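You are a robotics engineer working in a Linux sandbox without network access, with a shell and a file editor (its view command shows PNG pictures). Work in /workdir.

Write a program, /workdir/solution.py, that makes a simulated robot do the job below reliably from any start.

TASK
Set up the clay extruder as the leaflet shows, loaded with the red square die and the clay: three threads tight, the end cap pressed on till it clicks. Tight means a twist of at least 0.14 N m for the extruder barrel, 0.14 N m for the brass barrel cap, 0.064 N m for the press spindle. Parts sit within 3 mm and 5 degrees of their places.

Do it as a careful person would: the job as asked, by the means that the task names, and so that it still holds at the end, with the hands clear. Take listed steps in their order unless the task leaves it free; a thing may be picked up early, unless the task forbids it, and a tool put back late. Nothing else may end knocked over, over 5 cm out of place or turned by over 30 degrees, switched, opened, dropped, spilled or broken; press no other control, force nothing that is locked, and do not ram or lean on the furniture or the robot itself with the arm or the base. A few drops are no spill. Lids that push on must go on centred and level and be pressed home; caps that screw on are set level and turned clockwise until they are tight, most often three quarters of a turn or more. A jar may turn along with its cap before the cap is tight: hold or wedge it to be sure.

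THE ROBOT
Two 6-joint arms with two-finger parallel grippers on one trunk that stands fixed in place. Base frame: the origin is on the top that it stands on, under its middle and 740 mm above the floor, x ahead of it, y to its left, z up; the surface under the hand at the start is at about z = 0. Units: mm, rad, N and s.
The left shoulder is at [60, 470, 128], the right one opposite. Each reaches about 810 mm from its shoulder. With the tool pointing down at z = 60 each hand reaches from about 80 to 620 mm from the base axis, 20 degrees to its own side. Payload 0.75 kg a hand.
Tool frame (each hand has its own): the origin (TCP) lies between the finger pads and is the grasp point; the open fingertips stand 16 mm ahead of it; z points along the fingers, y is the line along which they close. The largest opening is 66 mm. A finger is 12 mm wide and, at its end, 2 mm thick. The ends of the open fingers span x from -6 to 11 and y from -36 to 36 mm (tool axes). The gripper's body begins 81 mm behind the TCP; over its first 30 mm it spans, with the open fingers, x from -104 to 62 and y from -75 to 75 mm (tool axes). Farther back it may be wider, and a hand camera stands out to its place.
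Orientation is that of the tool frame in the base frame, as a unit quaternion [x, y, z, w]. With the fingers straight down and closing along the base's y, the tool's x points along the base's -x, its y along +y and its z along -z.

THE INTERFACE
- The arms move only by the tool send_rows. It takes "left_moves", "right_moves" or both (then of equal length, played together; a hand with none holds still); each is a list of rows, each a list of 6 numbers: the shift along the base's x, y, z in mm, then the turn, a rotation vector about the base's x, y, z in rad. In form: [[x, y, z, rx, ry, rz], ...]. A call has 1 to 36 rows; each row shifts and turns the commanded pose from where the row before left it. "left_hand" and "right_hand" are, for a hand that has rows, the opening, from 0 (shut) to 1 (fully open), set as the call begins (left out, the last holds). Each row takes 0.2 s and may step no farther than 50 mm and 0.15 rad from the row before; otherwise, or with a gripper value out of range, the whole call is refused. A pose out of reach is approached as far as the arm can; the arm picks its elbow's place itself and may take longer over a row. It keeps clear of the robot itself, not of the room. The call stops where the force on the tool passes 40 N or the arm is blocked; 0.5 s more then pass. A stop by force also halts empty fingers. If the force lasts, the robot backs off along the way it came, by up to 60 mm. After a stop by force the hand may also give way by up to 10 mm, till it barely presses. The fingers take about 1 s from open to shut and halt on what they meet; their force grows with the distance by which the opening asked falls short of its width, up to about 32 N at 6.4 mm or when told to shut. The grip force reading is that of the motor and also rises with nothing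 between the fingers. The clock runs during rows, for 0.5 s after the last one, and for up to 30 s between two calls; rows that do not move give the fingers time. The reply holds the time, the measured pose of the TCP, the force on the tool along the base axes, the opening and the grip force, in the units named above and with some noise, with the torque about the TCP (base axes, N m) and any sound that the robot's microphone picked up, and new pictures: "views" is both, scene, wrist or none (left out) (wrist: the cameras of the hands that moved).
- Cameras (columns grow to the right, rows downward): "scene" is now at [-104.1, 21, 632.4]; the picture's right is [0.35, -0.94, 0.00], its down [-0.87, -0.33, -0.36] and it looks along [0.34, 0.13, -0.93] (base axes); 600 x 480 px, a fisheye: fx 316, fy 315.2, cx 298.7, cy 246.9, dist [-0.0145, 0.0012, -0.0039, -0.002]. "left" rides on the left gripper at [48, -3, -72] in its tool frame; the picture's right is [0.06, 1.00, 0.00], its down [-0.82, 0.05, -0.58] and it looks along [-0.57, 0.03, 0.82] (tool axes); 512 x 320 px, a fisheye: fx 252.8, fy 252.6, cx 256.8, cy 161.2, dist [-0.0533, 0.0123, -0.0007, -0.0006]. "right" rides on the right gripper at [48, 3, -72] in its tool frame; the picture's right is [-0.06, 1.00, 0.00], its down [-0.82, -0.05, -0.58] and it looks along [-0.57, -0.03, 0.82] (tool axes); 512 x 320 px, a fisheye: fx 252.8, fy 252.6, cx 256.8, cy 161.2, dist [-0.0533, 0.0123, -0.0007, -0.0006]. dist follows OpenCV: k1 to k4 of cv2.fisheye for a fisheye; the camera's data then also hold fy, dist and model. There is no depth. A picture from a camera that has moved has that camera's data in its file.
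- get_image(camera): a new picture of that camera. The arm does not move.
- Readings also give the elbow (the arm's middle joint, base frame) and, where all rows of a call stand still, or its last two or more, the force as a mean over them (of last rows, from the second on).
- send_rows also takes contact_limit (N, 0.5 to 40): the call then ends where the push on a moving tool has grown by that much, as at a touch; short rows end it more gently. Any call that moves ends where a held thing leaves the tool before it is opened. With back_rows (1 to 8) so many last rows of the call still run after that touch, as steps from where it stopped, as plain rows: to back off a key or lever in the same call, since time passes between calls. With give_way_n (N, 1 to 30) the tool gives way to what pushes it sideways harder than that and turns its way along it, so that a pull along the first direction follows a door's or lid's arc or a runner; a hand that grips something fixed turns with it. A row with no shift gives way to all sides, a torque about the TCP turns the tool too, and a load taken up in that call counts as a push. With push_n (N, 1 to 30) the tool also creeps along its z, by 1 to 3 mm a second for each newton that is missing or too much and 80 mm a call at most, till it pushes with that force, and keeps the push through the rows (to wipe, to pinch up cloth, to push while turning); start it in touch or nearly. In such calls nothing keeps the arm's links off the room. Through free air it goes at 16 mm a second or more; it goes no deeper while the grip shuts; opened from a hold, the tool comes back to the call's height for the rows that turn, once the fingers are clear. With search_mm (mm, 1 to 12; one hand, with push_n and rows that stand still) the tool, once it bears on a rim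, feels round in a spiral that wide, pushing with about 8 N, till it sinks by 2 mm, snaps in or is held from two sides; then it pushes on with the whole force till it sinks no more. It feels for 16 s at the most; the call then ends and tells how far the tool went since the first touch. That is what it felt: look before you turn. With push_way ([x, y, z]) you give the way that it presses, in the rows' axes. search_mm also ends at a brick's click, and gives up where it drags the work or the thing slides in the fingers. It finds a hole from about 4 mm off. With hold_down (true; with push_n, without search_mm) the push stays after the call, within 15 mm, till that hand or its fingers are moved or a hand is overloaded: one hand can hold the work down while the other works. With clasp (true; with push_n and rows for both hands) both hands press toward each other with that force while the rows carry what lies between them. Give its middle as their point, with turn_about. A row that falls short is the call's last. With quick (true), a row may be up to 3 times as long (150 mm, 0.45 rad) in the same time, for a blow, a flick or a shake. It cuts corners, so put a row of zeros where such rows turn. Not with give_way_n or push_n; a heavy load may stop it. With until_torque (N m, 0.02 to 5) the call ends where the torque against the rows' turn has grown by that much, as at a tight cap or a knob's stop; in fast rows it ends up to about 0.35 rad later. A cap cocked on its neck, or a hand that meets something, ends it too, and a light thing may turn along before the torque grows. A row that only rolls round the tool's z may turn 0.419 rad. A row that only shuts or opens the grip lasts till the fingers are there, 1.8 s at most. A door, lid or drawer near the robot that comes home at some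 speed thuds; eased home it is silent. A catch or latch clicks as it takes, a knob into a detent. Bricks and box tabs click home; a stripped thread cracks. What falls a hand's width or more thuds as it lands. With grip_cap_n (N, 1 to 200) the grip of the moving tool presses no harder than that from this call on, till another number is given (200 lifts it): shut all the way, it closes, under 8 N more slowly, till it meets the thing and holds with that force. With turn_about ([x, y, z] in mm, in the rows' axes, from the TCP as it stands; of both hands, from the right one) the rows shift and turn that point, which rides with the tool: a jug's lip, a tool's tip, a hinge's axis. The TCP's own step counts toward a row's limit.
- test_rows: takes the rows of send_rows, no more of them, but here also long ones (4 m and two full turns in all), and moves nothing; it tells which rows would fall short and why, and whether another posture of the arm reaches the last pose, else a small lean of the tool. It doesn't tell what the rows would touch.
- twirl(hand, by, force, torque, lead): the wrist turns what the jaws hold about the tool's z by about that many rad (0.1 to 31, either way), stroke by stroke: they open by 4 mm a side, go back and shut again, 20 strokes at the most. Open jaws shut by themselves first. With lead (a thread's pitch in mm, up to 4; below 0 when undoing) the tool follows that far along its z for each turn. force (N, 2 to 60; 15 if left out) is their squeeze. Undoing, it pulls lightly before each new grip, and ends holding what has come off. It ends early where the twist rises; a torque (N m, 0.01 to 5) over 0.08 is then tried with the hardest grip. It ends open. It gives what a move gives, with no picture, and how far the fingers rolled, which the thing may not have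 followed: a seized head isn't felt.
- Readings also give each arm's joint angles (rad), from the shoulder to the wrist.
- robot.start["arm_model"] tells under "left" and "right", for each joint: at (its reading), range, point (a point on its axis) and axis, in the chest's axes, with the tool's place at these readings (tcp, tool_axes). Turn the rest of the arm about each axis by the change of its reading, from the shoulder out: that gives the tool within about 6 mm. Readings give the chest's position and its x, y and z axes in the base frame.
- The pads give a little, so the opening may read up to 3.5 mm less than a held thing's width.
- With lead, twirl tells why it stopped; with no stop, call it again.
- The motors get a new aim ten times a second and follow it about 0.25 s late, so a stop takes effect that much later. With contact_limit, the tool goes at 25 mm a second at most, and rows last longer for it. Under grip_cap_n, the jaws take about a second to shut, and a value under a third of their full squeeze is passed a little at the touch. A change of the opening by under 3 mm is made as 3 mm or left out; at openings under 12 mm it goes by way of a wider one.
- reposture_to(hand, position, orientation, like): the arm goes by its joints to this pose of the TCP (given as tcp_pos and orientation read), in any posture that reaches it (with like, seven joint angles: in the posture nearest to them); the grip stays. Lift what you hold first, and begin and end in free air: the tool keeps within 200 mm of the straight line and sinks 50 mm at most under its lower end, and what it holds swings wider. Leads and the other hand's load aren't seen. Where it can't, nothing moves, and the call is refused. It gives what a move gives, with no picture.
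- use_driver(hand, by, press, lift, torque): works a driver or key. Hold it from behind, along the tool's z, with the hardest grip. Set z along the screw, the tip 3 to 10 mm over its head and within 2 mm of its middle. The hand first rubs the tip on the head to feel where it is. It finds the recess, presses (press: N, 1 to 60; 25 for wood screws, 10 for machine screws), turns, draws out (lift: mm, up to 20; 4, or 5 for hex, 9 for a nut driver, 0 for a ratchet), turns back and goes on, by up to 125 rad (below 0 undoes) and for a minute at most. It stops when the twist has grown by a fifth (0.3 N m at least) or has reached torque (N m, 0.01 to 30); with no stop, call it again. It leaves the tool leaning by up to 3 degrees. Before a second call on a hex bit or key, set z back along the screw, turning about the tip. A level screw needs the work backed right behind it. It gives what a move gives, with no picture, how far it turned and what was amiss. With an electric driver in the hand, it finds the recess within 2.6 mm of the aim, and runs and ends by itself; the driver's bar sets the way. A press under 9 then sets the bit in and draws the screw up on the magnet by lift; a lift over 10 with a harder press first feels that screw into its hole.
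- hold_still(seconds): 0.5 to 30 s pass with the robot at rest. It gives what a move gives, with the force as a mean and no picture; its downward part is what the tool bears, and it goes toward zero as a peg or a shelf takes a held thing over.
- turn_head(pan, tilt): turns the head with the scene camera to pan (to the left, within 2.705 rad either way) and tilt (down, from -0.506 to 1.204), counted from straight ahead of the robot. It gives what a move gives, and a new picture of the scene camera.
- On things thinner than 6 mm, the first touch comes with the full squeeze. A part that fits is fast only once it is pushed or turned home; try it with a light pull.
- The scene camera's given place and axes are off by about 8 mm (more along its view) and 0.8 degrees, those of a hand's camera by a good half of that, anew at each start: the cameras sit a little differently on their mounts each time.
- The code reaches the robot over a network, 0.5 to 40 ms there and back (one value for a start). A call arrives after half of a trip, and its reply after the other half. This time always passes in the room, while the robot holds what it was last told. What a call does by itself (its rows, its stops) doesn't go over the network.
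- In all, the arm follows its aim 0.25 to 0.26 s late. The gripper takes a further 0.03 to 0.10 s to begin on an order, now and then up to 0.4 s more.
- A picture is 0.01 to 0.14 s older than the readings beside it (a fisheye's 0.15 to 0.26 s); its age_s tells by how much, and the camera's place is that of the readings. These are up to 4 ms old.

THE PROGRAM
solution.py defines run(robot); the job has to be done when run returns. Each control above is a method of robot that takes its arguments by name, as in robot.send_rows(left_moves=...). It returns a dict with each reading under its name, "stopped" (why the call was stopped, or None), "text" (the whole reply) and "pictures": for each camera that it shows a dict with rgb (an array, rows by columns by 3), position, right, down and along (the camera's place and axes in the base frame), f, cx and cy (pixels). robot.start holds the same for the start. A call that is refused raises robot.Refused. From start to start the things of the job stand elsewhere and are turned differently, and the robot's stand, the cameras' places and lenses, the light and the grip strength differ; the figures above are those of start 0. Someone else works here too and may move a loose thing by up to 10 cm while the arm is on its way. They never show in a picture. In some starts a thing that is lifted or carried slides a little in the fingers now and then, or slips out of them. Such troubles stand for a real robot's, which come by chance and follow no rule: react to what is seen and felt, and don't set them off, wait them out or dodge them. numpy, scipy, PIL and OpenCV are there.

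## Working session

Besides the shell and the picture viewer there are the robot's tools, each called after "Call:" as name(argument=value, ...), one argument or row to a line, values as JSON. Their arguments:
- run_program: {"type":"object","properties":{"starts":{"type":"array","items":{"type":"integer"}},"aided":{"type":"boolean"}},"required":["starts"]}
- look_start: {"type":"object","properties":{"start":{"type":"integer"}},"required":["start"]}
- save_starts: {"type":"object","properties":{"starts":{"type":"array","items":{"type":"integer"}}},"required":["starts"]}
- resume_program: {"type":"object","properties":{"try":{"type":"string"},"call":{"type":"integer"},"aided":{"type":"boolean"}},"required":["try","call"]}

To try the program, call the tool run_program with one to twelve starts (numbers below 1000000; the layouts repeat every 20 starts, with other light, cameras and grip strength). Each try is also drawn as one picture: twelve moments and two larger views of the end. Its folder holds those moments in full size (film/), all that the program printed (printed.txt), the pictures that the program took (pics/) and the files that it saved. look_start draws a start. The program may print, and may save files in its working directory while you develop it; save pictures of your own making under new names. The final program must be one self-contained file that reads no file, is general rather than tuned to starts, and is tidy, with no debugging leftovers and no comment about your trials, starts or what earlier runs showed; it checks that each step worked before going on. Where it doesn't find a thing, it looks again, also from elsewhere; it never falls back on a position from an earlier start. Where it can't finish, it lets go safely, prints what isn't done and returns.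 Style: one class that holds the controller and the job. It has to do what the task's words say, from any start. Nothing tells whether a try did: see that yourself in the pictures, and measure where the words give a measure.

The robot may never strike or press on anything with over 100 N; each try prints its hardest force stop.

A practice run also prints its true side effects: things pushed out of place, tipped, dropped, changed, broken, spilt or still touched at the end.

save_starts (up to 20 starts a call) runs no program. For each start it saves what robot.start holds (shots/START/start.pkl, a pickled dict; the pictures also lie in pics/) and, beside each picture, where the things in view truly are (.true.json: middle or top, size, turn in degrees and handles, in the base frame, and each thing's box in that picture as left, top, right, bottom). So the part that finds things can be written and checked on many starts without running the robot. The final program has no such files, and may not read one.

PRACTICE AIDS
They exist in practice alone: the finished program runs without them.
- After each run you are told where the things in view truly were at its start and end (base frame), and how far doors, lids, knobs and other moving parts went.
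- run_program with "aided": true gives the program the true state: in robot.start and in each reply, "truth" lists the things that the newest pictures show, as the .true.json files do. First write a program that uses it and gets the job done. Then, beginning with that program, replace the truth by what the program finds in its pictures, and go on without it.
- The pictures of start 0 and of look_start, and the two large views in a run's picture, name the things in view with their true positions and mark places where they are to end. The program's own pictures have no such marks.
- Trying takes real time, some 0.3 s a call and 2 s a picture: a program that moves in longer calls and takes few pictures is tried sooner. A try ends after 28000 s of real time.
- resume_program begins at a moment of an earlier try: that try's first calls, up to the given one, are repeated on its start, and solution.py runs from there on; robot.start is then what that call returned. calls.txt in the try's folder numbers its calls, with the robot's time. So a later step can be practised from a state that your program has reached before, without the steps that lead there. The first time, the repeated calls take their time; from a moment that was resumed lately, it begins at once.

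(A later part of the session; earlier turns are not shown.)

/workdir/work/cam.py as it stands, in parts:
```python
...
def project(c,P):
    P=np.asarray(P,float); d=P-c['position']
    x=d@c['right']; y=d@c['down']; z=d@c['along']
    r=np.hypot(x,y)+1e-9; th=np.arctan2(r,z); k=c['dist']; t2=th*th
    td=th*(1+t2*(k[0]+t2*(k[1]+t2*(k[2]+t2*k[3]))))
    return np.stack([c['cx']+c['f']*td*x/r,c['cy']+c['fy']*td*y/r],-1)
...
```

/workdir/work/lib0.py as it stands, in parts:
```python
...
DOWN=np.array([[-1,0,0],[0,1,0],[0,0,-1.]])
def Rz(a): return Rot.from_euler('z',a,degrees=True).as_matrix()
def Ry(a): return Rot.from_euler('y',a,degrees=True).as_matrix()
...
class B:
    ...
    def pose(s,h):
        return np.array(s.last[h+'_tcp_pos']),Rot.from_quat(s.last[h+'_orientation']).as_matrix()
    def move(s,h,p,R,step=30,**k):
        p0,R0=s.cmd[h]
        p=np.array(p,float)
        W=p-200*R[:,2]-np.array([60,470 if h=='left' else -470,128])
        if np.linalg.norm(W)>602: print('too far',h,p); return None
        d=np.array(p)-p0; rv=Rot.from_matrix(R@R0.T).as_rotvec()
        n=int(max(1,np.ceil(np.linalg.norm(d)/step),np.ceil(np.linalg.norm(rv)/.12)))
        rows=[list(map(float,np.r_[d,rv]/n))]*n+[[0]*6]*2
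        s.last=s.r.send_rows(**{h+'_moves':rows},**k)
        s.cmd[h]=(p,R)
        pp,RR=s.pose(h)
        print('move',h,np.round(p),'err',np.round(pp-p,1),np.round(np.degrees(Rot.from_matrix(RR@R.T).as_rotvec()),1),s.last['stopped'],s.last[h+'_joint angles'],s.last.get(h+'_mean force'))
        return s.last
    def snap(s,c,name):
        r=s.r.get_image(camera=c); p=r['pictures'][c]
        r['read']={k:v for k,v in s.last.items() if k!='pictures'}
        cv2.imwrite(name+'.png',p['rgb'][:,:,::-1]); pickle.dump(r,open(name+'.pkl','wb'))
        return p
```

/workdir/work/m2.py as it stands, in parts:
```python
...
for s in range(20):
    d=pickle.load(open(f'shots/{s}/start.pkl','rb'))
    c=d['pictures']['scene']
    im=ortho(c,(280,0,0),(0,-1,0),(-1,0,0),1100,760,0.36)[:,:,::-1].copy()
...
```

View /workdir/work/a.png

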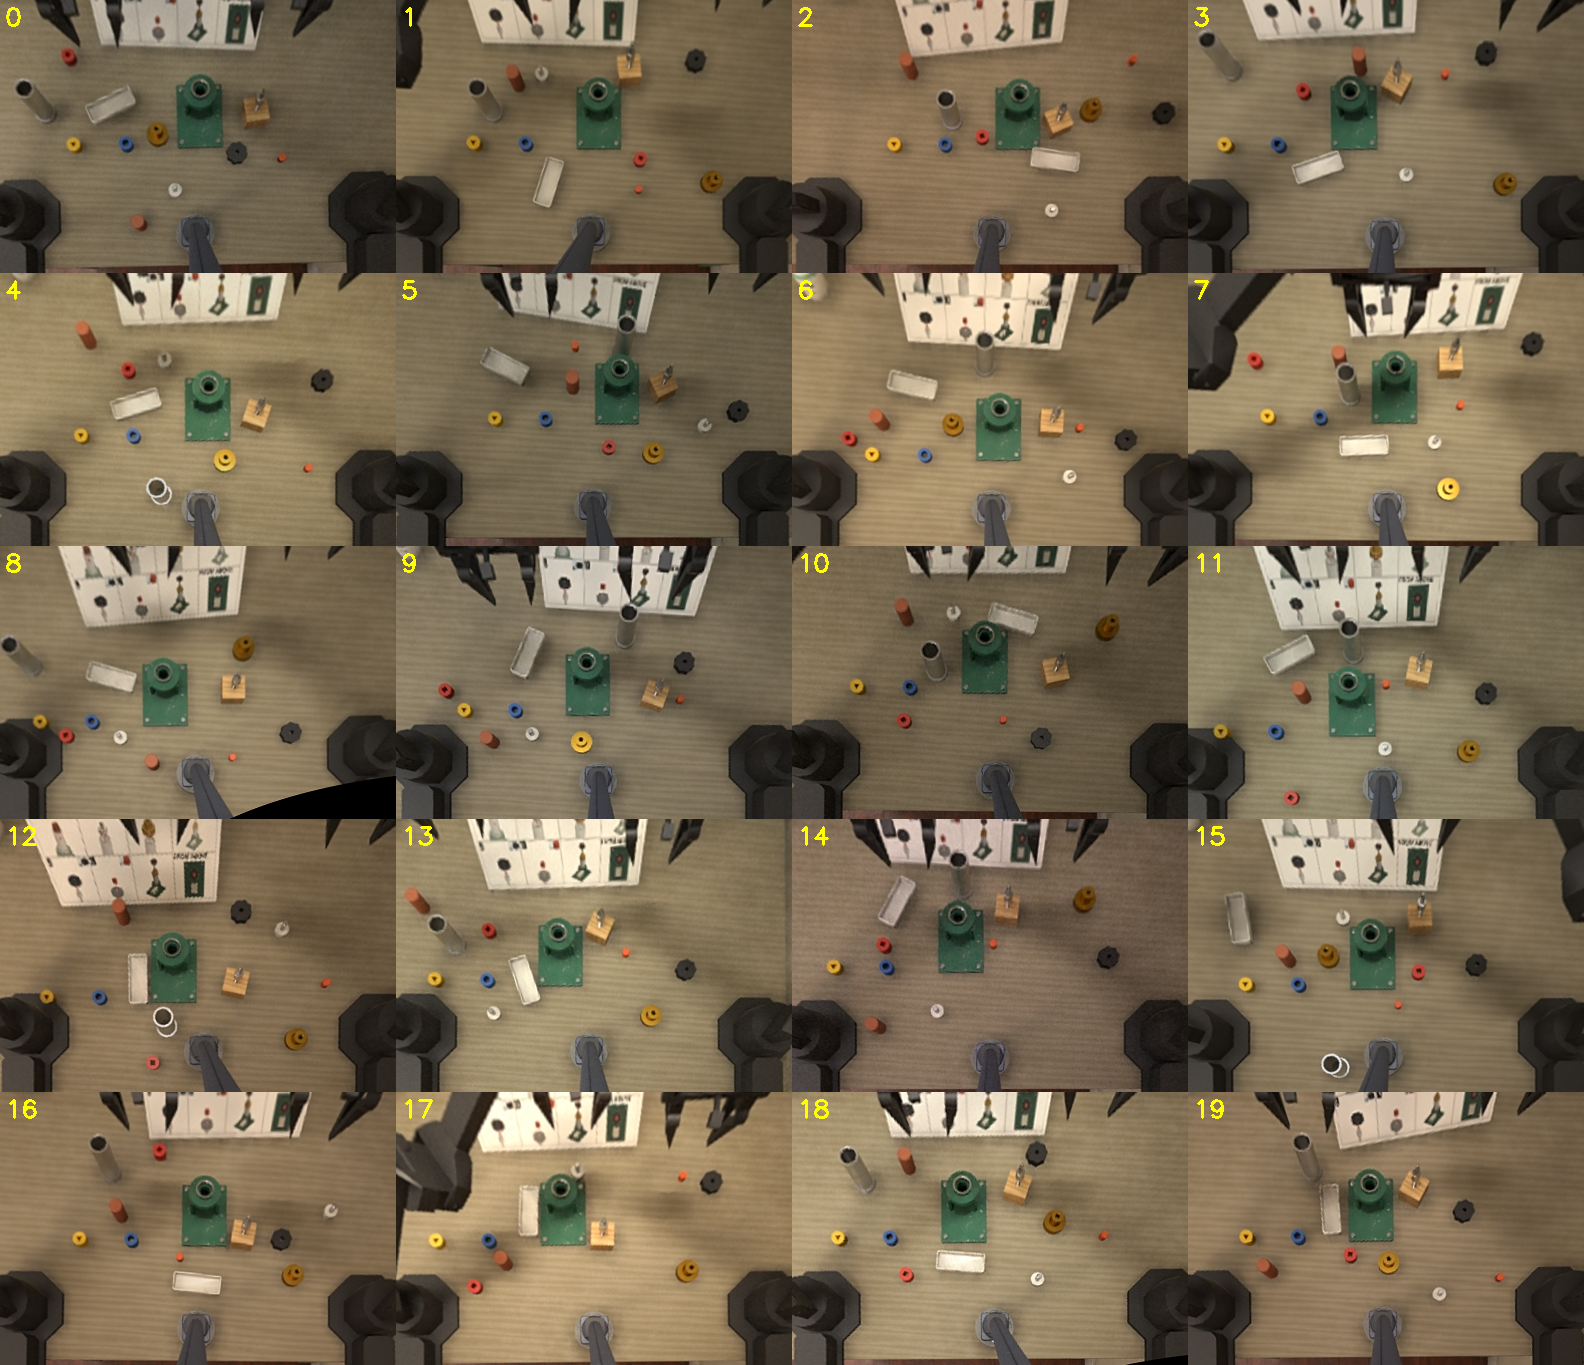

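```bash
cd /workdir; cat > work/m3.py <<'E'
import pickle,cv2,numpy as np,json,sys
sys.path.insert(0,'work')
from cam import *
from scipy.spatial.transform import Rotation as Rot
np.set_printoptions(precision=3,suppress=True,linewidth=200)
ims=[]
for s in range(20):
    d=pickle.load(open(f'shots/{s}/start.pkl','rb'))
    for h in ('left','right'):
        c=d['pictures'][h]
        R=Rot.from_quat(d[h+'_orientation']).as_matrix(); p=np.array(d[h+'_tcp_pos'])
        if s<6: print(s,h,R.T@(c['position']-p),R.T@c['right'],R.T@c['along'],c['f'],c['fy'],c['cx'],c['cy'],c['dist'],p,d[h+'_joint angles'])
        if s<12:
            im=c['rgb'][80:200,120:400,::-1].copy()
            im=(255*(im/255.)**0.6).astype(np.uint8)
            cv2.putText(im,f'{s}{h[0]}',(100,115),0,0.6,(0,255,255),1)
            ims.append(im)
cv2.imwrite('work/a.png',np.vstack([np.hstack(ims[4*i:4*i+4]) for i in range(6)]))
E
python3 work/m3.py
```

```text
0 left [ 47.949  -3.544 -70.365] [0.06  0.998 0.   ] [-0.573  0.035  0.819] 252.8 252.6 256.8 161.2 [-0.053  0.012 -0.001 -0.001] [309.9 169.9 238. ] [0.878, 0.117, 0.0, 1.389, 0.0, 1.649, 0.873]
0 right [ 48.055   2.727 -71.454] [-0.061  0.998  0.   ] [-0.574 -0.035  0.818] 252.8 252.6 256.8 161.2 [-0.053  0.012 -0.001 -0.001] [ 318.3 -151.6  238.2] [0.89, 0.185, 0.0, 1.299, 0.0, 1.672, 0.883]
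1 left [ 48.385  -2.506 -69.96 ] [0.06  0.998 0.   ] [-0.573  0.034  0.819] 252.8 252.6 256.8 161.2 [-0.053  0.012 -0.001 -0.001] [348.5  54.  236.3] [0.965, 0.651, 0.0, 0.562, 0.0, 1.948, 0.958]
1 right [ 47.758   3.374 -71.457] [-0.061  0.998  0.001] [-0.573 -0.036  0.819] 252.8 252.6 256.8 161.2 [-0.053  0.012 -0.001 -0.001] [ 274.3 -223.4  328.4] [0.855, -0.047, 0.0, 1.286, 0.0, 1.915, 0.852]
2 left [ 47.145  -3.1   -70.139] [0.06  0.998 0.   ] [-0.574  0.034  0.818] 252.8 252.6 256.8 161.2 [-0.053  0.012 -0.001 -0.001] [396.7 470.8 256.9] [-0.002, -0.065, 0.0, 1.55, 0.0, 1.669, -0.002]
2 right [ 47.417   2.113 -71.438] [-0.059  0.998  0.   ] [-0.573 -0.034  0.819] 252.8 252.6 256.8 161.2 [-0.053  0.012 -0.001 -0.001] [ 290.7 -405.4  263.5] [0.272, -0.38, 0.0, 1.836, 0.0, 1.698, 0.272]
3 left [ 46.846  -2.198 -69.963] [0.063 0.998 0.001] [-0.572  0.036  0.819] 252.8 252.6 256.8 161.2 [-0.053  0.012 -0.001 -0.001] [340.1  93.9 257.4] [0.93, 0.452, 0.0, 0.831, 0.0, 1.876, 0.925]
3 right [ 46.904   3.168 -71.569] [-0.058  0.998  0.   ] [-0.573 -0.034  0.819] 252.8 252.6 256.8 161.2 [-0.053  0.012 -0.001 -0.001] [ 338.3 -244.8  238.6] [0.681, 0.005, 0.0, 1.531, 0.0, 1.621, 0.675]
4 left [ 47.09   -2.961 -70.187] [0.06  0.998 0.   ] [-0.573  0.034  0.819] 252.8 252.6 256.8 161.2 [-0.053  0.012 -0.001 -0.001] [340.8  89.9 236.8] [0.935, 0.447, 0.0, 0.911, 0.0, 1.803, 0.93]
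4 right [ 47.358   2.807 -71.747] [-0.061  0.998  0.001] [-0.573 -0.035  0.819] 252.8 252.6 256.8 161.2 [-0.053  0.012 -0.001 -0.001] [ 304.9 -177.6  290.9] [0.873, 0.11, 0.0, 1.222, 0.002, 1.824, 0.867]
5 left [ 47.679  -3.839 -70.176] [0.06  0.998 0.001] [-0.574  0.033  0.818] 252.8 252.6 256.8 161.2 [-0.053  0.012 -0.001 -0.001] [333.1 114.7 237.2] [0.915, 0.333, 0.0, 1.086, 0.002, 1.738, 0.909]
5 right [ 47.764   2.472 -71.648] [-0.06   0.998  0.001] [-0.573 -0.036  0.819] 252.8 252.6 256.8 161.2 [-0.053  0.012 -0.001 -0.001] [ 288.  -205.1  318.8] [0.86, 0.024, 0.0, 1.234, 0.002, 1.897, 0.855]
```

View /workdir/work/a.png

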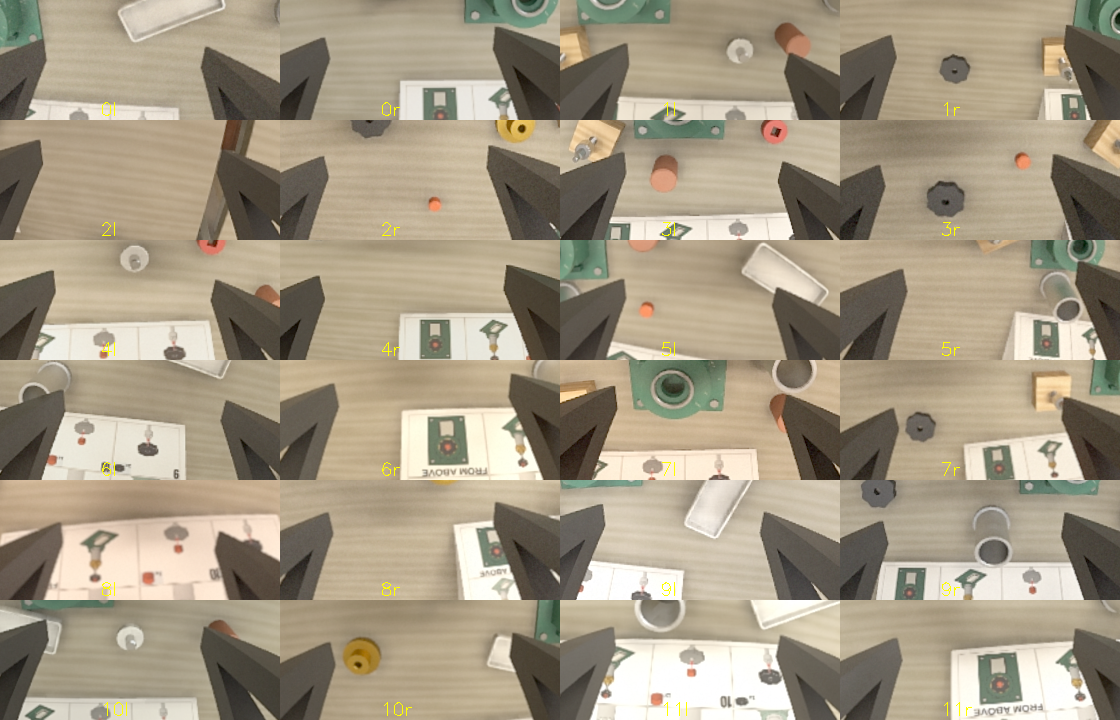

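```bash
cd /workdir; cat work/lib0.py > solution.py; cat >> solution.py <<'E'
def run(robot):
    b=B(robot)
    T={t['name']:t for t in robot.start['truth']}
    S=np.array(T['round die']['centre'])+[100,-200,0]
    b.move('right',[300,-380,240],DOWN)
    b.move('left',[300,380,240],DOWN)
    robot.turn_head(pan=0,tilt=1.2)
    b.snap('scene','scene')
    for k,o in enumerate((1,.66,.33,0)):
        b.last=robot.send_rows(left_moves=[[0]*6]*6,right_moves=[[0]*6]*6,left_hand=o,right_hand=o)
        for h in ('left','right'): b.snap(h,f'fing_{h}{k}')
    b.last=robot.send_rows(left_moves=[[0]*6]*6,right_moves=[[0]*6]*6,left_hand=1,right_hand=1)
    for h,sg in (('left',1),('right',-1)):
        k=0
        b.move(h,[S[0]-60,S[1]+sg*100,170],DOWN)
        for dx,dy,z,yaw,pitch in ((-60,0,150,0,0),(-60,0,130,0,0),(-60,0,150,0,0),(-60,0,150,-45*sg,0),(-60,0,150,-90*sg,0),(-60,0,150,45*sg,0),(-10,0,130,0,0),(-10,0,130,-60*sg,0),(-100,0,130,0,-20),(-60,80,170,-50*sg,0),(0,60,200,-60*sg,0),(-120,40,150,0,0)):
            if b.move(h,[S[0]+dx,S[1]+sg*dy,z],Rz(yaw)@Ry(pitch)@DOWN): b.snap(h,f'st_{h}{k}')
            k+=1
        b.move(h,[300,sg*380,240],DOWN)
E
```

```text
(no output)
```

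Call:
run_program(
  starts=[0,4,6,8,13,19],
  aided=true,
)

```text
start 0: the program ran to its end; ended at 89 s after 69 calls; force stops 0; side effects: none; picture: runs/005_start0/film.png
truly, at the start (base frame, mm): catch tray middle [354.0, 218.0, 9.0], turned -155.0 degrees; square die middle [488.0, 328.0, 9.0], turned -71.0 degrees; terracotta clay roll middle [33.0, 147.0, 25.0], turned 127.0 degrees; piston middle [124.0, 51.0, 16.0], turned -53.0 degrees; hand wheel middle [221.0, -119.0, 7.0], turned -129.0 degrees; extruder barrel middle [344.0, 399.0, 44.0], turned 6.0 degrees; brass barrel cap middle [275.0, 95.0, 18.0], turned 75.0 degrees; press spindle middle [322.0, -168.0, 51.0], turned -82.0 degrees; end cap middle [205.0, -241.0, 8.0], turned 87.0 degrees; spindle block middle [322.0, -168.0, 16.0], turned -82.0 degrees; round die middle [250.0, 180.0, 9.0], turned -90.0 degrees; triangle die middle [250.0, 320.0, 9.0], turned -90.0 degrees; leaflet middle [610.0, 28.0, 133.0], turned -93.0 degrees
truly, at the end (base frame, mm): catch tray middle [354.0, 218.0, 9.0], turned -155.0 degrees; square die middle [488.0, 328.0, 9.0], turned -71.0 degrees; terracotta clay roll middle [33.0, 147.0, 25.0], turned 127.0 degrees; piston middle [124.0, 51.0, 16.0], turned -53.0 degrees; hand wheel middle [221.0, -119.0, 7.0], turned -129.0 degrees; extruder barrel middle [344.0, 399.0, 44.0], turned 6.0 degrees; brass barrel cap middle [275.0, 95.0, 18.0], turned 75.0 degrees; press spindle middle [322.0, -168.0, 51.0], turned -82.0 degrees; end cap middle [205.0, -241.0, 8.0], turned 87.0 degrees; triangle die middle [250.0, 320.0, 9.0], turned -90.0 degrees; round die middle [250.0, 180.0, 9.0], turned -90.0 degrees; spindle block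 middle [322.0, -168.0, 16.0], turned -82.0 degrees
290.  60. 170.] err [  0.1   1.8 -13.9] [1.1 1.5 0.5] None [1.051, 0.414, 0.0, 1.232, 0.014, 1.524, 0.185] [-0.41, 0.21, -2.36]
move left [350.  40. 200.] err [-0.9  0.4 -2.7] [-0.1  0.8  0.3] None [0.974, 0.635, 0.0, 0.723, 0.014, 1.791, -0.066] [-3.92, 5.68, -2.61]
move left [230.  20. 150.] err [ -0.5   0.6 -11.5] [ 1.1  0.2 -0.1] None [1.211, 0.457, 0.0, 1.223, -0.003, 1.48, 1.21] [2.44, -6.59, 0.68]
move left [300. 380. 240.] err [ 0.7 -1.2 -1.6] [-0.3  0.3  0. ] None [0.356, -0.333, 0.0, 1.88, 0.009, 1.597, 0.354] [2.24, -0.85, 0.44]
move right [ 290. -120.  170.] err [-2.1 -5.2  0.2] [0.1 0.  0. ] None [0.986, 0.194, 0.0, 1.515, 0.002, 1.433, 0.986] [-2.24, -3.3, -0.59]
move right [290. -20. 150.] err [-2.7 -4.2 -0.4] [ 0.2 -0.2  0. ] None [1.1, 0.517, 0.0, 1.089, -0.002, 1.532, 1.1] [-2.36, -4.43, -1.17]
move right [290. -20. 130.] err [-1.3 -2.6  2.7] [ 0.5 -0.5 -0.1] None [1.1, 0.522, 0.0, 1.136, -0.002, 1.473, 1.101] [0.56, 0.69, 1.23]
move right [290. -20. 150.] err [-2.7 -4.2 -5.5] [-0.2 -0.1 -0.1] None [1.1, 0.524, 0.0, 1.094, -0.002, 1.527, 1.101] [-1.8, -3.57, -1.35]
move right [290. -20. 150.] err [-2.5 -2.7 -1.2] [ 0.1  0.4 -0.1] None [1.098, 0.529, 0.0, 1.072, 0.007, 1.546, 0.312] [-2.49, -4.69, -1.4]
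move right [290. -20. 150.] err [-1.2 -2.3 -1.2] [-0.3  1.3 -0.2] None [1.091, 0.545, 0.0, 1.044, 0.017, 1.571, -0.476] [-3.11, -5.33, -1.88]
move right [290. -20. 150.] err [ 0.1 -2.8 -5.1] [-1.1 -0.3 -0. ] None [1.101, 0.543, 0.0, 1.059, -0.012, 1.555, 1.887] [0.07, -0.9, -1.16]
move right [340. -20. 130.] err [-1.8 -2.5 -2.8] [-0.2 -0.2 -0.1] None [1.016, 0.642, 0.0, 0.946, -0.005, 1.555, 1.018] [-2.81, -4.44, -1.08]
move right [340. -20. 130.] err [-1.7 -1.  -2.2] [0.3 0.9 0.1] None [1.011, 0.651, 0.0, 0.93, 0.014, 1.566, -0.04] [0.49, 1.12, 0.74]
move right [250. -20. 130.] err [-0.4 -1.4 -9.2] [-0.8 -0.1  0.2] None [1.309, 0.414, 0.0, 1.393, -0.358, 1.271, 1.398] [1.33, 4.65, -0.55]
move right [ 290. -100.  170.] err [ -1.5  -0.9 -10.3] [-0.7  1.3  0.1] None [1.011, 0.284, 0.0, 1.421, 0.012, 1.461, 0.136] [0.04, 0.23, -2.13]
move right [350. -80. 200.] err [-1.6 -1.  -2.9] [ 0.2  0.9 -0.1] None [0.927, 0.461, 0.0, 1.021, 0.016, 1.667, -0.119] [-3.0, -4.35, -2.23]
move right [230. -60. 150.] err [ 0.9 -0.9 -8.6] [-0.8  0.1  0.2] None [1.176, 0.319, 0.0, 1.429, -0.003, 1.407, 1.171] [2.0, 5.06, 0.5]
move right [ 300. -380.  240.] err [-0.4 -0.3 -1.3] [0.5 0.5 0. ] None [0.349, -0.337, 0.0, 1.881, 0.01, 1.602, 0.349] [1.25, 0.53, -0.75]

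start 4: the program ran to its end; ended at 86 s after 69 calls; force stops 0; side effects: none; picture: runs/005_start4/film.png
truly, at the start (base frame, mm): catch tray middle [285.0, 173.0, 9.0], turned 17.0 degrees; square die middle [377.0, 194.0, 9.0], turned -54.0 degrees; terracotta clay roll middle [459.0, 300.0, 25.0], turned 59.0 degrees; piston middle [407.0, 96.0, 16.0], turned 14.0 degrees; hand wheel middle [350.0, -329.0, 7.0], turned -8.0 degrees; extruder barrel middle [43.0, 106.0, 44.0], turned 166.0 degrees; brass barrel cap middle [134.0, -65.0, 18.0], turned 89.0 degrees; press spindle middle [250.0, -147.0, 51.0], turned -109.0 degrees; end cap middle [114.0, -291.0, 8.0], turned 61.0 degrees; spindle block middle [250.0, -147.0, 16.0], turned -109.0 degrees; round die middle [200.0, 180.0, 9.0], turned -90.0 degrees; leaflet middle [608.0, 5.0, 133.0], turned -88.0 degrees; triangle die middle [200.0, 320.0, 9.0], turned -90.0 degrees
truly, at the end (base frame, mm): catch tray middle [285.0, 173.0, 9.0], turned 17.0 degrees; square die middle [377.0, 194.0, 9.0], turned -54.0 degrees; terracotta clay roll middle [459.0, 300.0, 25.0], turned 59.0 degrees; piston middle [407.0, 96.0, 16.0], turned 14.0 degrees; hand wheel middle [350.0, -329.0, 7.0], turned -8.0 degrees; extruder barrel middle [43.0, 106.0, 44.0], turned 166.0 degrees; brass barrel cap middle [134.0, -65.0, 18.0], turned 89.0 degrees; press spindle middle [250.0, -147.0, 51.0], turned -109.0 degrees; end cap middle [114.0, -291.0, 8.0], turned 61.0 degrees; triangle die middle [200.0, 320.0, 9.0], turned -90.0 degrees; round die middle [200.0, 180.0, 9.0], turned -90.0 degrees; spindle block middle [250.0, -147.0, 16.0], turned -109.0 degrees; celadon glaze jar middle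 [660.0, 480.0, 43.0], turned -110.0 degrees
rr [-2.5  1.2 -8.8] [ 0.8  1.1 -0.1] None [1.155, 0.321, 0.0, 1.358, 0.012, 1.482, 0.281] [0.62, -1.67, -1.28]
move left [300.  40. 200.] err [-2.2  1.  -0.4] [-0.1  1.   0.3] None [1.058, 0.49, 0.0, 0.965, 0.016, 1.693, 0.017] [-2.98, 5.22, -2.51]
move left [180.  20. 150.] err [-0.9  0.2 -7.4] [ 0.8 -0.1 -0.3] None [1.314, 0.394, 0.0, 1.307, -0.005, 1.452, 1.307] [1.61, -6.42, 0.81]
move left [300. 380. 240.] err [-2.5  0.2 -1.9] [-0.3  0.9  0.1] None [0.353, -0.339, 0.0, 1.887, 0.012, 1.607, 0.354] [0.38, 0.32, -2.22]
move right [ 240. -120.  170.] err [-2.4 -5.4 -0.6] [-0.3  0.  -0.2] None [1.096, 0.113, 0.0, 1.627, -0.002, 1.408, 1.098] [-1.89, -3.42, -1.21]
move right [240. -20. 150.] err [-2.2 -3.2 -2.3] [-0.1 -0.2 -0.1] None [1.194, 0.442, 0.0, 1.216, -0.003, 1.485, 1.196] [-1.86, -4.86, -1.79]
move right [240. -20. 130.] err [-1.6 -1.5  3.1] [ 0.3 -0.3 -0.2] None [1.194, 0.449, 0.0, 1.257, -0.003, 1.429, 1.196] [0.05, 0.53, 1.55]
move right [240. -20. 150.] err [-2.2 -2.6 -4.8] [-0.3 -0.1 -0.1] None [1.194, 0.449, 0.0, 1.215, -0.003, 1.485, 1.196] [-1.67, -4.13, -1.39]
move right [240. -20. 150.] err [-2.6 -1.6 -2.6] [ 0.   0.3 -0.1] None [1.192, 0.449, 0.0, 1.206, 0.005, 1.489, 0.407] [-0.36, -0.94, 0.04]
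move right [240. -20. 150.] err [-3.3 -2.7 -1.5] [-0.2  1.  -0.2] None [1.189, 0.45, 0.0, 1.203, 0.016, 1.499, -0.38] [-1.81, -4.47, -1.79]
move right [240. -20. 150.] err [-0.6 -3.  -1.2] [-0.7 -0.5  0.1] None [1.194, 0.45, 0.0, 1.199, -0.012, 1.499, 1.979] [-1.69, -3.93, -0.82]
move right [290. -20. 130.] err [-3.9 -4.2 -1.4] [-0.3 -0.1 -0.3] None [1.103, 0.527, 0.0, 1.141, -0.003, 1.48, 1.108] [-2.26, -4.85, -0.49]
move right [290. -20. 130.] err [-3.7 -2.3 -2.5] [-0.   0.9 -0.1] None [1.098, 0.536, 0.0, 1.131, 0.014, 1.482, 0.049] [-2.57, -4.75, -1.31]
move right [200. -20. 130.] err [-1.  -1.1 -5.9] [-0.7 -0.   0.2] None [1.417, 0.377, 0.0, 1.442, -0.363, 1.297, 1.504] [0.52, 3.15, -0.08]
move right [ 240. -100.  170.] err [-2.5 -2.6 -9.3] [-0.8  1.  -0.2] None [1.117, 0.195, 0.0, 1.546, 0.009, 1.422, 0.244] [0.53, 0.95, -2.57]
move right [300. -80. 200.] err [-3.  -2.9 -1.7] [ 0.3  0.8 -0.3] None [1.014, 0.335, 0.0, 1.216, 0.016, 1.595, -0.03] [-2.37, -4.33, -1.94]
move right [180. -60. 150.] err [-0.8 -1.5 -7.2] [-1.  -0.2  0.1] None [1.29, 0.26, 0.0, 1.511, -0.007, 1.386, 1.29] [1.39, 5.43, 1.01]
move right [ 300. -380.  240.] err [-1.5 -2.  -3.9] [ 0.2  0.9 -0.1] None [0.346, -0.337, 0.0, 1.892, 0.009, 1.602, 0.347] [0.26, 0.24, -2.41]

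start 6: the program ran to its end; ended at 87 s after 69 calls; force stops 0; side effects: none; picture: runs/005_start6/film.png
truly, at the start (base frame, mm): catch tray middle [339.0, 213.0, 9.0], turned 167.0 degrees; square die middle [193.0, 384.0, 9.0], turned 63.0 degrees; terracotta clay roll middle [237.0, 296.0, 25.0], turned -158.0 degrees; piston middle [95.0, -214.0, 16.0], turned -163.0 degrees; hand wheel middle [199.0, -371.0, 7.0], turned 172.0 degrees; extruder barrel middle [400.0, 18.0, 44.0], turned -86.0 degrees; brass barrel cap middle [235.0, 105.0, 18.0], turned -162.0 degrees; press spindle middle [237.0, -160.0, 51.0], turned -93.0 degrees; end cap middle [230.0, -242.0, 8.0], turned -150.0 degrees; spindle block middle [237.0, -160.0, 16.0], turned -93.0 degrees; leaflet middle [554.0, 16.0, 133.0], turned -92.0 degrees; round die middle [150.0, 180.0, 9.0], turned -90.0 degrees; triangle die middle [150.0, 320.0, 9.0], turned -90.0 degrees
truly, at the end (base frame, mm): catch tray middle [339.0, 213.0, 9.0], turned 167.0 degrees; square die middle [193.0, 384.0, 9.0], turned 63.0 degrees; terracotta clay roll middle [237.0, 296.0, 25.0], turned -158.0 degrees; piston middle [95.0, -214.0, 16.0], turned -163.0 degrees; hand wheel middle [199.0, -371.0, 7.0], turned 172.0 degrees; extruder barrel middle [400.0, 18.0, 44.0], turned -86.0 degrees; brass barrel cap middle [235.0, 105.0, 18.0], turned -162.0 degrees; press spindle middle [237.0, -160.0, 51.0], turned -93.0 degrees; end cap middle [230.0, -242.0, 8.0], turned -150.0 degrees; triangle die middle [150.0, 320.0, 9.0], turned -90.0 degrees; spindle block middle [237.0, -160.0, 16.0], turned -93.0 degrees; round die middle [150.0, 180.0, 9.0], turned -90.0 degrees; celadon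 glaze jar middle [610.0, 480.0, 43.0], turned -110.0 degrees
err [-0.5 -1.3 -7.2] [0.4 0.9 0.1] None [1.26, 0.267, 0.0, 1.436, 0.014, 1.452, 0.386] [1.27, -4.09, -0.29]
move left [250.  40. 200.] err [-1.8  1.3 -2.4] [-0.1  0.7  0.5] None [1.152, 0.391, 0.0, 1.133, 0.014, 1.621, 0.113] [-1.92, 4.36, -2.07]
move left [130.  20. 150.] err [-1.1 -0.1 -5.2] [ 0.6 -0.2 -0.2] None [1.421, 0.358, 0.0, 1.36, -0.005, 1.435, 1.419] [0.51, -3.4, 0.08]
move left [300. 380. 240.] err [-1.4 -0.1 -2.2] [-0.2  0.6  0.1] None [0.354, -0.337, 0.0, 1.885, 0.007, 1.602, 0.356] [-0.49, 0.25, -2.05]
move right [ 190. -120.  170.] err [-1.5 -3.6  2.3] [-0.5 -0.2  0. ] None [1.218, 0.054, 0.0, 1.691, -0.005, 1.403, 1.218] [-0.78, -2.64, -0.8]
move right [190. -20. 150.] err [-0.9 -3.2  0.8] [-0.2 -0.3  0.1] None [1.292, 0.384, 0.0, 1.299, -0.007, 1.461, 1.292] [-0.87, -3.88, -1.49]
move right [190. -20. 130.] err [-0.3 -0.6  3.5] [ 0.1 -0.5  0. ] None [1.293, 0.396, 0.0, 1.337, -0.007, 1.405, 1.292] [-0.12, 0.27, 1.29]
move right [190. -20. 150.] err [-0.8 -2.5 -4.5] [-0.8 -0.2  0. ] None [1.292, 0.396, 0.0, 1.297, -0.007, 1.461, 1.292] [-0.72, -2.75, -1.42]
move right [190. -20. 150.] err [-0.4 -1.1 -4.1] [-0.1  0.6  0. ] None [1.286, 0.396, 0.0, 1.297, 0.009, 1.456, 0.497] [0.31, 1.24, -0.06]
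move right [190. -20. 150.] err [-1.5 -2.3 -2.3] [-0.5  1.1 -0.2] None [1.285, 0.396, 0.0, 1.29, 0.017, 1.47, -0.288] [-1.1, -3.27, -1.56]
move right [190. -20. 150.] err [ 0.3 -3.4 -1.8] [-1.2 -0.8 -0. ] None [1.295, 0.394, 0.0, 1.288, -0.017, 1.473, 2.082] [-0.31, -1.82, -0.62]
move right [240. -20. 130.] err [-1.5 -2.9  0.3] [-0.3 -0.5 -0.2] None [1.194, 0.454, 0.0, 1.257, -0.007, 1.435, 1.197] [-1.82, -4.82, -1.04]
move right [240. -20. 130.] err [-1.1 -2.3 -0.3] [ 0.4  0.7 -0.1] None [1.185, 0.454, 0.0, 1.257, 0.014, 1.431, 0.136] [-1.33, -3.33, -0.46]
move right [150. -20. 130.] err [-0.6 -3.3 -2. ] [-0.3 -0.4  0.6] None [1.527, 0.344, 0.0, 1.48, -0.367, 1.321, 1.606] [-0.09, -1.85, -0.81]
move right [ 190. -100.  170.] err [-0.5 -1.6 -7. ] [-0.6  0.7 -0.2] None [1.229, 0.131, 0.0, 1.623, 0.007, 1.401, 0.358] [0.68, 1.54, -1.23]
move right [250. -80. 200.] err [-0.2 -4.5 -1.1] [ 0.4  0.7 -0.2] None [1.107, 0.244, 0.0, 1.347, 0.014, 1.553, 0.061] [-1.66, -3.32, -1.06]
move right [130. -60. 150.] err [ 0.  -1.7 -3.1] [-0.7 -0.2  0.1] None [1.403, 0.216, 0.0, 1.56, -0.003, 1.375, 1.401] [0.38, 3.6, 0.5]
move right [ 300. -380.  240.] err [-0.5  0.  -1. ] [ 0.3  0.5 -0.1] None [0.354, -0.337, 0.0, 1.881, 0.007, 1.604, 0.354] [-0.69, -0.26, -1.97]

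start 8: the program ran to its end; ended at 71 s after 55 calls; force stops 0; side effects: none; picture: runs/005_start8/film.png
truly, at the start (base frame, mm): catch tray middle [271.0, 225.0, 9.0], turned -16.0 degrees; square die middle [112.0, 350.0, 9.0], turned -125.0 degrees; terracotta clay roll middle [34.0, 114.0, 25.0], turned -25.0 degrees; piston middle [107.0, 203.0, 16.0], turned -167.0 degrees; hand wheel middle [117.0, -265.0, 7.0], turned 73.0 degrees; extruder barrel middle [308.0, 449.0, 44.0], turned -176.0 degrees; brass barrel cap middle [347.0, -136.0, 18.0], turned 127.0 degrees; press spindle middle [231.0, -104.0, 51.0], turned -90.0 degrees; end cap middle [51.0, -104.0, 8.0], turned -13.0 degrees; leaflet middle [526.0, 95.0, 133.0], turned -86.0 degrees; spindle block middle [231.0, -104.0, 16.0], turned -90.0 degrees; round die middle [150.0, 280.0, 9.0], turned -90.0 degrees; triangle die middle [150.0, 420.0, 9.0], turned -90.0 degrees
truly, at the end (base frame, mm): catch tray middle [271.0, 225.0, 9.0], turned -16.0 degrees; square die middle [112.0, 350.0, 9.0], turned -125.0 degrees; terracotta clay roll middle [34.0, 114.0, 25.0], turned -25.0 degrees; piston middle [107.0, 203.0, 16.0], turned -167.0 degrees; hand wheel middle [117.0, -265.0, 7.0], turned 73.0 degrees; extruder barrel middle [308.0, 449.0, 44.0], turned -176.0 degrees; brass barrel cap middle [347.0, -136.0, 18.0], turned 127.0 degrees; press spindle middle [231.0, -104.0, 51.0], turned -90.0 degrees; end cap middle [51.0, -104.0, 8.0], turned -13.0 degrees; triangle die middle [150.0, 420.0, 9.0], turned -90.0 degrees; round die middle [150.0, 280.0, 9.0], turned -90.0 degrees; spindle block middle [231.0, -104.0, 16.0], turned -90.0 degrees; leaflet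 middle [526.0, 95.0, 133.0], turned -86.0 degrees; celadon glaze jar middle [610.0, 580.0, 43.0], turned -110.0 degrees
 0.194, 0.0, 1.587, 0.01, 1.374, 0.463] [-0.63, 1.48, -1.56]
move left [190.  80. 150.] err [-1.7  3.2  2. ] [0.4 1.2 0.3] None [1.243, 0.194, 0.0, 1.578, 0.017, 1.386, -0.328] [-1.12, 3.65, -1.2]
move left [190.  80. 150.] err [-0.6  2.3  1.3] [ 0.6 -0.5  0. ] None [1.255, 0.194, 0.0, 1.58, -0.012, 1.375, 2.042] [-0.49, 1.43, -1.13]
move left [240.  80. 130.] err [-2.9  2.8  3.1] [-0.1 -0.3 -0.1] None [1.145, 0.255, 0.0, 1.555, -0.005, 1.328, 1.143] [-1.25, 2.88, -0.36]
move left [240.  80. 130.] err [-3.4  2.9  2.3] [-0.2  0.9 -0. ] None [1.136, 0.26, 0.0, 1.548, 0.014, 1.339, 0.084] [-1.89, 3.55, -1.03]
move left [150.  80. 130.] err [-0.9  2.7  0.9] [-0.1 -0.2 -0.4] None [1.518, 0.15, 0.0, 1.752, -0.372, 1.239, 1.635] [0.36, 0.26, -0.21]
move left [190. 160. 170.] err [-1.2  1.4 -2.7] [ 0.7  0.9 -0.1] None [1.169, -0.049, 0.0, 1.834, 0.012, 1.375, 0.293] [0.11, -1.31, -1.89]
move left [250. 140. 200.] err [-2.5  3.1  3.1] [-0.1  1.  -0. ] None [1.042, 0.066, 0.0, 1.574, 0.016, 1.51, -0.009] [-1.23, 3.22, -1.41]
move left [130. 120. 150.] err [0.9 1.6 1.9] [ 0.2 -0.5 -0.1] None [1.374, 0.021, 0.0, 1.803, -0.005, 1.321, 1.374] [0.65, -3.56, 0.83]
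move left [300. 380. 240.] err [-2.1  0.5  1.7] [-0.8  0.1  0.1] None [0.349, -0.347, 0.0, 1.881, 0.014, 1.606, 0.349] [-2.28, 0.83, -2.22]
move right [190. -20. 170.] err [-3.  -2.7 -0.7] [-0.1 -0.1  0.1] None [1.295, 0.377, 0.0, 1.248, -0.002, 1.518, 1.293] [-0.99, -4.1, -1.43]
too far right [190.  80. 150.]
move right [190.  80. 130.] err [-1.9 -2.  -1.5] [-0.2 -0.2  0. ] None [1.342, 0.873, 0.0, 0.522, -0.003, 1.751, 1.34] [-1.9, -6.52, -1.26]
too far right [190.  80. 150.]
too far right [190.  80. 150.]
too far right [190.  80. 150.]
too far right [190.  80. 150.]
too far right [240.  80. 130.]
too far right [240.  80. 130.]
move right [150.  80. 130.] err [ -3.6  -1.  -14.8] [-1.7 -0.   0.4] None [1.539, 0.785, 0.0, 0.768, -0.351, 1.6, 1.518] [0.4, 9.58, 0.6]
move right [190.   0. 170.] err [ -1.    1.2 -10.2] [-1.1  0.7 -0.1] None [1.3, 0.487, 0.0, 1.103, 0.007, 1.574, 0.429] [1.41, 5.47, 0.05]
move right [250.  20. 200.] err [-0.6 -0.5  0. ] [-0.   0.8 -0.3] None [1.197, 0.686, 0.0, 0.625, 0.012, 1.838, 0.159] [-2.68, -6.52, -2.34]
move right [130.  40. 150.] err [-0.8 -0.2 -8.3] [-1.1 -0.2  0.2] None [1.438, 0.599, 0.0, 0.976, -0.005, 1.587, 1.435] [0.67, 6.8, 1.12]
move right [ 300. -380.  240.] err [-2.3  0.8 -2.5] [0.1 0.9 0. ] None [0.36, -0.335, 0.0, 1.885, 0.007, 1.607, 0.36] [0.59, -0.15, -1.83]

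start 13: the program ran to its end; ended at 67 s after 51 calls; force stops 0; side effects: none; picture: runs/005_start13/film.png
truly, at the start (base frame, mm): catch tray middle [201.0, 178.0, 9.0], turned -71.0 degrees; square die middle [338.0, 277.0, 9.0], turned -174.0 degrees; terracotta clay roll middle [403.0, 461.0, 25.0], turned -6.0 degrees; piston middle [110.0, 263.0, 16.0], turned -22.0 degrees; hand wheel middle [239.0, -273.0, 7.0], turned 18.0 degrees; extruder barrel middle [301.0, 371.0, 44.0], turned 155.0 degrees; brass barrel cap middle [107.0, -174.0, 18.0], turned 24.0 degrees; press spindle middle [345.0, -29.0, 51.0], turned -114.0 degrees; end cap middle [285.0, -104.0, 8.0], turned -154.0 degrees; spindle block middle [345.0, -29.0, 16.0], turned -114.0 degrees; round die middle [200.0, 280.0, 9.0], turned -90.0 degrees; leaflet middle [566.0, 76.0, 133.0], turned -87.0 degrees; triangle die middle [200.0, 420.0, 9.0], turned -90.0 degrees
truly, at the end (base frame, mm): catch tray middle [201.0, 178.0, 9.0], turned -71.0 degrees; square die middle [338.0, 277.0, 9.0], turned -174.0 degrees; terracotta clay roll middle [403.0, 461.0, 25.0], turned -6.0 degrees; piston middle [110.0, 263.0, 16.0], turned -22.0 degrees; hand wheel middle [239.0, -273.0, 7.0], turned 18.0 degrees; extruder barrel middle [301.0, 371.0, 44.0], turned 155.0 degrees; brass barrel cap middle [107.0, -174.0, 18.0], turned 24.0 degrees; press spindle middle [345.0, -29.0, 51.0], turned -114.0 degrees; end cap middle [285.0, -104.0, 8.0], turned -154.0 degrees; triangle die middle [200.0, 420.0, 9.0], turned -90.0 degrees; round die middle [200.0, 280.0, 9.0], turned -90.0 degrees; spindle block middle [345.0, -29.0, 16.0], turned -114.0 degrees; leaflet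 middle [566.0, 76.0, 133.0], turned -87.0 degrees
45]
move left [240.  80. 150.] err [-1.6  3.8 -8.2] [1.1 0.2 0. ] None [1.14, 0.264, 0.0, 1.511, -0.003, 1.386, 1.14] [-0.37, 1.31, -1.93]
move left [240.  80. 150.] err [-2.7  3.3 -7.5] [0.8 0.9 0.3] None [1.138, 0.262, 0.0, 1.511, 0.009, 1.388, 0.354] [-0.23, 0.36, -1.15]
move left [240.  80. 150.] err [-2.4  3.1 -4.8] [0.8 1.  0.2] None [1.136, 0.262, 0.0, 1.501, 0.01, 1.398, -0.435] [-1.4, 2.19, -1.29]
move left [240.  80. 150.] err [-1.4  3.9 -4.6] [ 1.4 -0.2 -0.2] None [1.143, 0.262, 0.0, 1.503, -0.012, 1.398, 1.927] [-0.43, 1.02, -0.42]
move left [290.  80. 130.] err [-3.7  4.1 -1.1] [ 0.3 -0.3 -0.1] None [1.044, 0.333, 0.0, 1.45, -0.007, 1.361, 1.044] [-2.1, 3.72, -0.53]
move left [290.  80. 130.] err [-2.6  3.7 -1.8] [-0.1  0.6 -0. ] None [1.035, 0.34, 0.0, 1.443, 0.009, 1.363, -0.014] [-1.36, 2.65, -0.43]
move left [200.  80. 130.] err [-2.3  0.3 -6.3] [ 0.7  0.1 -0.7] None [1.395, 0.188, 0.0, 1.723, -0.368, 1.199, 1.51] [1.17, -4.58, -0.25]
move left [240. 160. 170.] err [-2.6  2.8 -8.7] [0.9 1.1 0.1] None [1.042, 0.023, 0.0, 1.77, 0.009, 1.372, 0.169] [0.03, -0.71, -2.33]
move left [300. 140. 200.] err [-3.2  1.5 -1.9] [-0.1  0.8  0.1] None [0.941, 0.162, 0.0, 1.464, 0.01, 1.525, -0.105] [-1.5, 2.81, -1.55]
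move left [180. 120. 150.] err [-0.2  1.6 -6.1] [ 0.7  0.  -0.1] None [1.241, 0.073, 0.0, 1.765, -0.003, 1.316, 1.239] [1.45, -4.44, 0.59]
move left [300. 380. 240.] err [-1.7  1.  -2.8] [-0.1  0.6  0. ] None [0.353, -0.339, 0.0, 1.89, 0.007, 1.602, 0.353] [0.27, 0.0, -2.02]
move right [240. -20. 170.] err [-2.3  0.6 -1.1] [-0.1 -0.3 -0.2] None [1.197, 0.452, 0.0, 1.131, -0.005, 1.559, 1.199] [-1.9, -4.46, -1.02]
too far right [240.  80. 150.]
too far right [240.  80. 130.]
too far right [240.  80. 150.]
too far right [240.  80. 150.]
too far right [240.  80. 150.]
too far right [240.  80. 150.]
too far right [290.  80. 130.]
too far right [290.  80. 130.]
move right [200.  80. 130.] err [-2.9 -0.9 -3.4] [-0.1 -0.5  0.5] None [1.449, 0.78, 0.0, 0.744, -0.354, 1.573, 1.431] [-1.22, -6.85, -1.05]
move right [240.   0. 170.] err [ -0.5  -0.9 -13.5] [-1.2  0.9 -0.3] None [1.203, 0.548, 0.0, 1.012, 0.007, 1.606, 0.335] [1.12, 3.3, -0.64]
too far right [300.  20. 200.]
move right [180.  40. 150.] err [-1.8 -2.2  0.4] [-0.2 -0.3  0.1] None [1.344, 0.618, 0.0, 0.911, -0.005, 1.614, 1.34] [-1.3, -6.51, -2.01]
move right [ 300. -380.  240.] err [-0.3 -0.2  0.5] [ 0.2  0.5 -0.1] None [0.354, -0.335, 0.0, 1.874, 0.007, 1.609, 0.356] [1.55, 0.25, -0.79]

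start 19: the program ran to its end; ended at 82 s after 65 calls; force stops 0; side effects: none; picture: runs/005_start19/film.png
truly, at the start (base frame, mm): catch tray middle [322.0, 140.0, 9.0], turned -87.0 degrees; square die middle [198.0, 87.0, 9.0], turned 42.0 degrees; terracotta clay roll middle [158.0, 308.0, 25.0], turned 118.0 degrees; piston middle [90.0, -156.0, 16.0], turned 155.0 degrees; hand wheel middle [317.0, -225.0, 7.0], turned 105.0 degrees; extruder barrel middle [434.0, 191.0, 44.0], turned 1.0 degrees; brass barrel cap middle [177.0, -18.0, 18.0], turned -144.0 degrees; press spindle middle [370.0, -87.0, 51.0], turned -119.0 degrees; end cap middle [135.0, -322.0, 8.0], turned -20.0 degrees; spindle block middle [370.0, -87.0, 16.0], turned -119.0 degrees; round die middle [250.0, 230.0, 9.0], turned -90.0 degrees; leaflet middle [624.0, -77.0, 133.0], turned -80.0 degrees; triangle die middle [250.0, 370.0, 9.0], turned -90.0 degrees
truly, at the end (base frame, mm): catch tray middle [322.0, 140.0, 9.0], turned -87.0 degrees; square die middle [198.0, 87.0, 9.0], turned 42.0 degrees; terracotta clay roll middle [158.0, 308.0, 25.0], turned 118.0 degrees; piston middle [90.0, -156.0, 16.0], turned 155.0 degrees; hand wheel middle [317.0, -225.0, 7.0], turned 105.0 degrees; extruder barrel middle [434.0, 191.0, 44.0], turned 1.0 degrees; brass barrel cap middle [177.0, -18.0, 18.0], turned -144.0 degrees; press spindle middle [370.0, -87.0, 51.0], turned -119.0 degrees; end cap middle [135.0, -322.0, 8.0], turned -20.0 degrees; triangle die middle [250.0, 370.0, 9.0], turned -90.0 degrees; round die middle [250.0, 230.0, 9.0], turned -90.0 degrees; spindle block middle [370.0, -87.0, 16.0], turned -119.0 degrees
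04, 0.611, 0.0, 0.993, 0.01, 1.546, -0.042] [-2.82, 4.18, -1.09]
move left [250.  30. 130.] err [-0.1  0.5 -8.3] [ 0.6 -0.1 -0.1] None [1.302, 0.382, 0.0, 1.442, -0.36, 1.251, 1.4] [1.55, -4.8, -0.44]
move left [290. 110. 170.] err [-1.2  0.4 -8.5] [0.7 1.5 0.2] None [0.997, 0.258, 0.0, 1.452, 0.016, 1.457, 0.124] [0.29, 0.14, -1.66]
move left [350.  90. 200.] err [-1.7 -0.5  1.2] [-0.4  1.1  0.2] None [0.915, 0.431, 0.0, 1.054, 0.017, 1.662, -0.127] [-2.46, 3.59, -1.6]
move left [230.  70. 150.] err [ 0.2  0.6 -5.8] [ 0.9  0.2 -0.1] None [1.169, 0.29, 0.0, 1.464, -0.003, 1.405, 1.168] [1.81, -4.61, 0.32]
move left [300. 380. 240.] err [-1.3 -1.6 -0.9] [-0.3  0.6  0.1] None [0.358, -0.335, 0.0, 1.88, 0.01, 1.606, 0.36] [0.48, -0.21, -1.53]
move right [290. -70. 170.] err [-1.5 -3.4 -0.9] [-0.1 -0.2  0.1] None [1.049, 0.349, 0.0, 1.292, -0.003, 1.501, 1.047] [-2.48, -3.76, -1.48]
move right [290.  30. 150.] err [-1.2 -1.8 -2.8] [-0.3 -0.2  0.2] None [1.141, 0.775, 0.0, 0.641, -0.005, 1.728, 1.138] [-3.24, -6.49, -2.26]
move right [290.  30. 130.] err [-0.5 -0.8 -3.8] [-0.5 -0.2  0.1] None [1.141, 0.768, 0.0, 0.724, -0.005, 1.655, 1.138] [1.93, 4.34, 1.58]
move right [290.  30. 150.] err [-1.  -1.6 -2.4] [-0.2 -0.3  0.1] None [1.141, 0.777, 0.0, 0.637, -0.005, 1.731, 1.138] [-3.15, -7.3, -1.81]
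move right [290.  30. 150.] err [-2.4  0.1 -2.4] [-0.2  0.5  0.1] None [1.141, 0.789, 0.0, 0.614, 0.007, 1.745, 0.354] [-2.69, -6.94, -2.13]
move right [290.  30. 150.] err [-1.1 -0.3 -3.3] [-0.3  1.  -0.2] None [1.136, 0.799, 0.0, 0.597, 0.014, 1.756, -0.429] [0.35, 0.95, 1.19]
move right [290.  30. 150.] err [ 0.9 -1.2 -6.1] [-1.1 -0.5  0.2] None [1.143, 0.796, 0.0, 0.613, -0.016, 1.745, 1.922] [1.38, 3.08, 1.7]
too far right [340.  30. 130.]
too far right [340.  30. 130.]
move right [250.  30. 130.] err [ -0.3  -0.9 -13.7] [-1.2 -0.   0.1] None [1.333, 0.607, 0.0, 1.086, -0.347, 1.395, 1.379] [1.83, 7.75, 0.05]
move right [290. -50. 170.] err [ -0.6  -1.3 -14.3] [-1.2  1.3 -0.3] None [1.066, 0.45, 0.0, 1.178, 0.009, 1.545, 0.197] [0.13, 0.08, -2.07]
move right [350. -30. 200.] err [-1.8  0.1 -1.8] [-0.1  0.9 -0.2] None [0.986, 0.698, 0.0, 0.607, 0.012, 1.845, -0.054] [-3.69, -6.02, -2.5]
move right [230. -10. 150.] err [  0.4  -0.1 -10.5] [-1.1  0.2  0.1] None [1.216, 0.497, 0.0, 1.154, -0.003, 1.511, 1.215] [2.5, 7.14, 0.92]
move right [ 300. -380.  240.] err [-0.7 -0.9 -0.7] [ 0.   0.5 -0.1] None [0.354, -0.337, 0.0, 1.88, 0.003, 1.607, 0.356] [1.0, 0.25, -0.97]
```

```bash
cd /workdir; python3 -c "
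import cv2,numpy as np,os
def g(s,n):
    im=cv2.imread(f'runs/005_start{s}/{n}.png')
    return (255*(im/255.)**0.75).astype(np.uint8)
cv2.imwrite('work/a.png',np.vstack([np.hstack([g(0,f'st_right{i}') for i in r]) for r in ((0,3,4),(6,8,11))]+[np.hstack([g(0,f'fing_right{i}') for i in (0,2,3)])]))
im=cv2.imread('runs/005_start0/fing_right0.png'); im=(255*(im/255.)**0.45).astype(np.uint8)
cv2.imwrite('work/b.png',cv2.resize(im[90:],None,fx=3,fy=3,interpolation=cv2.INTER_CUBIC))
"
```

```text
(no output)
```

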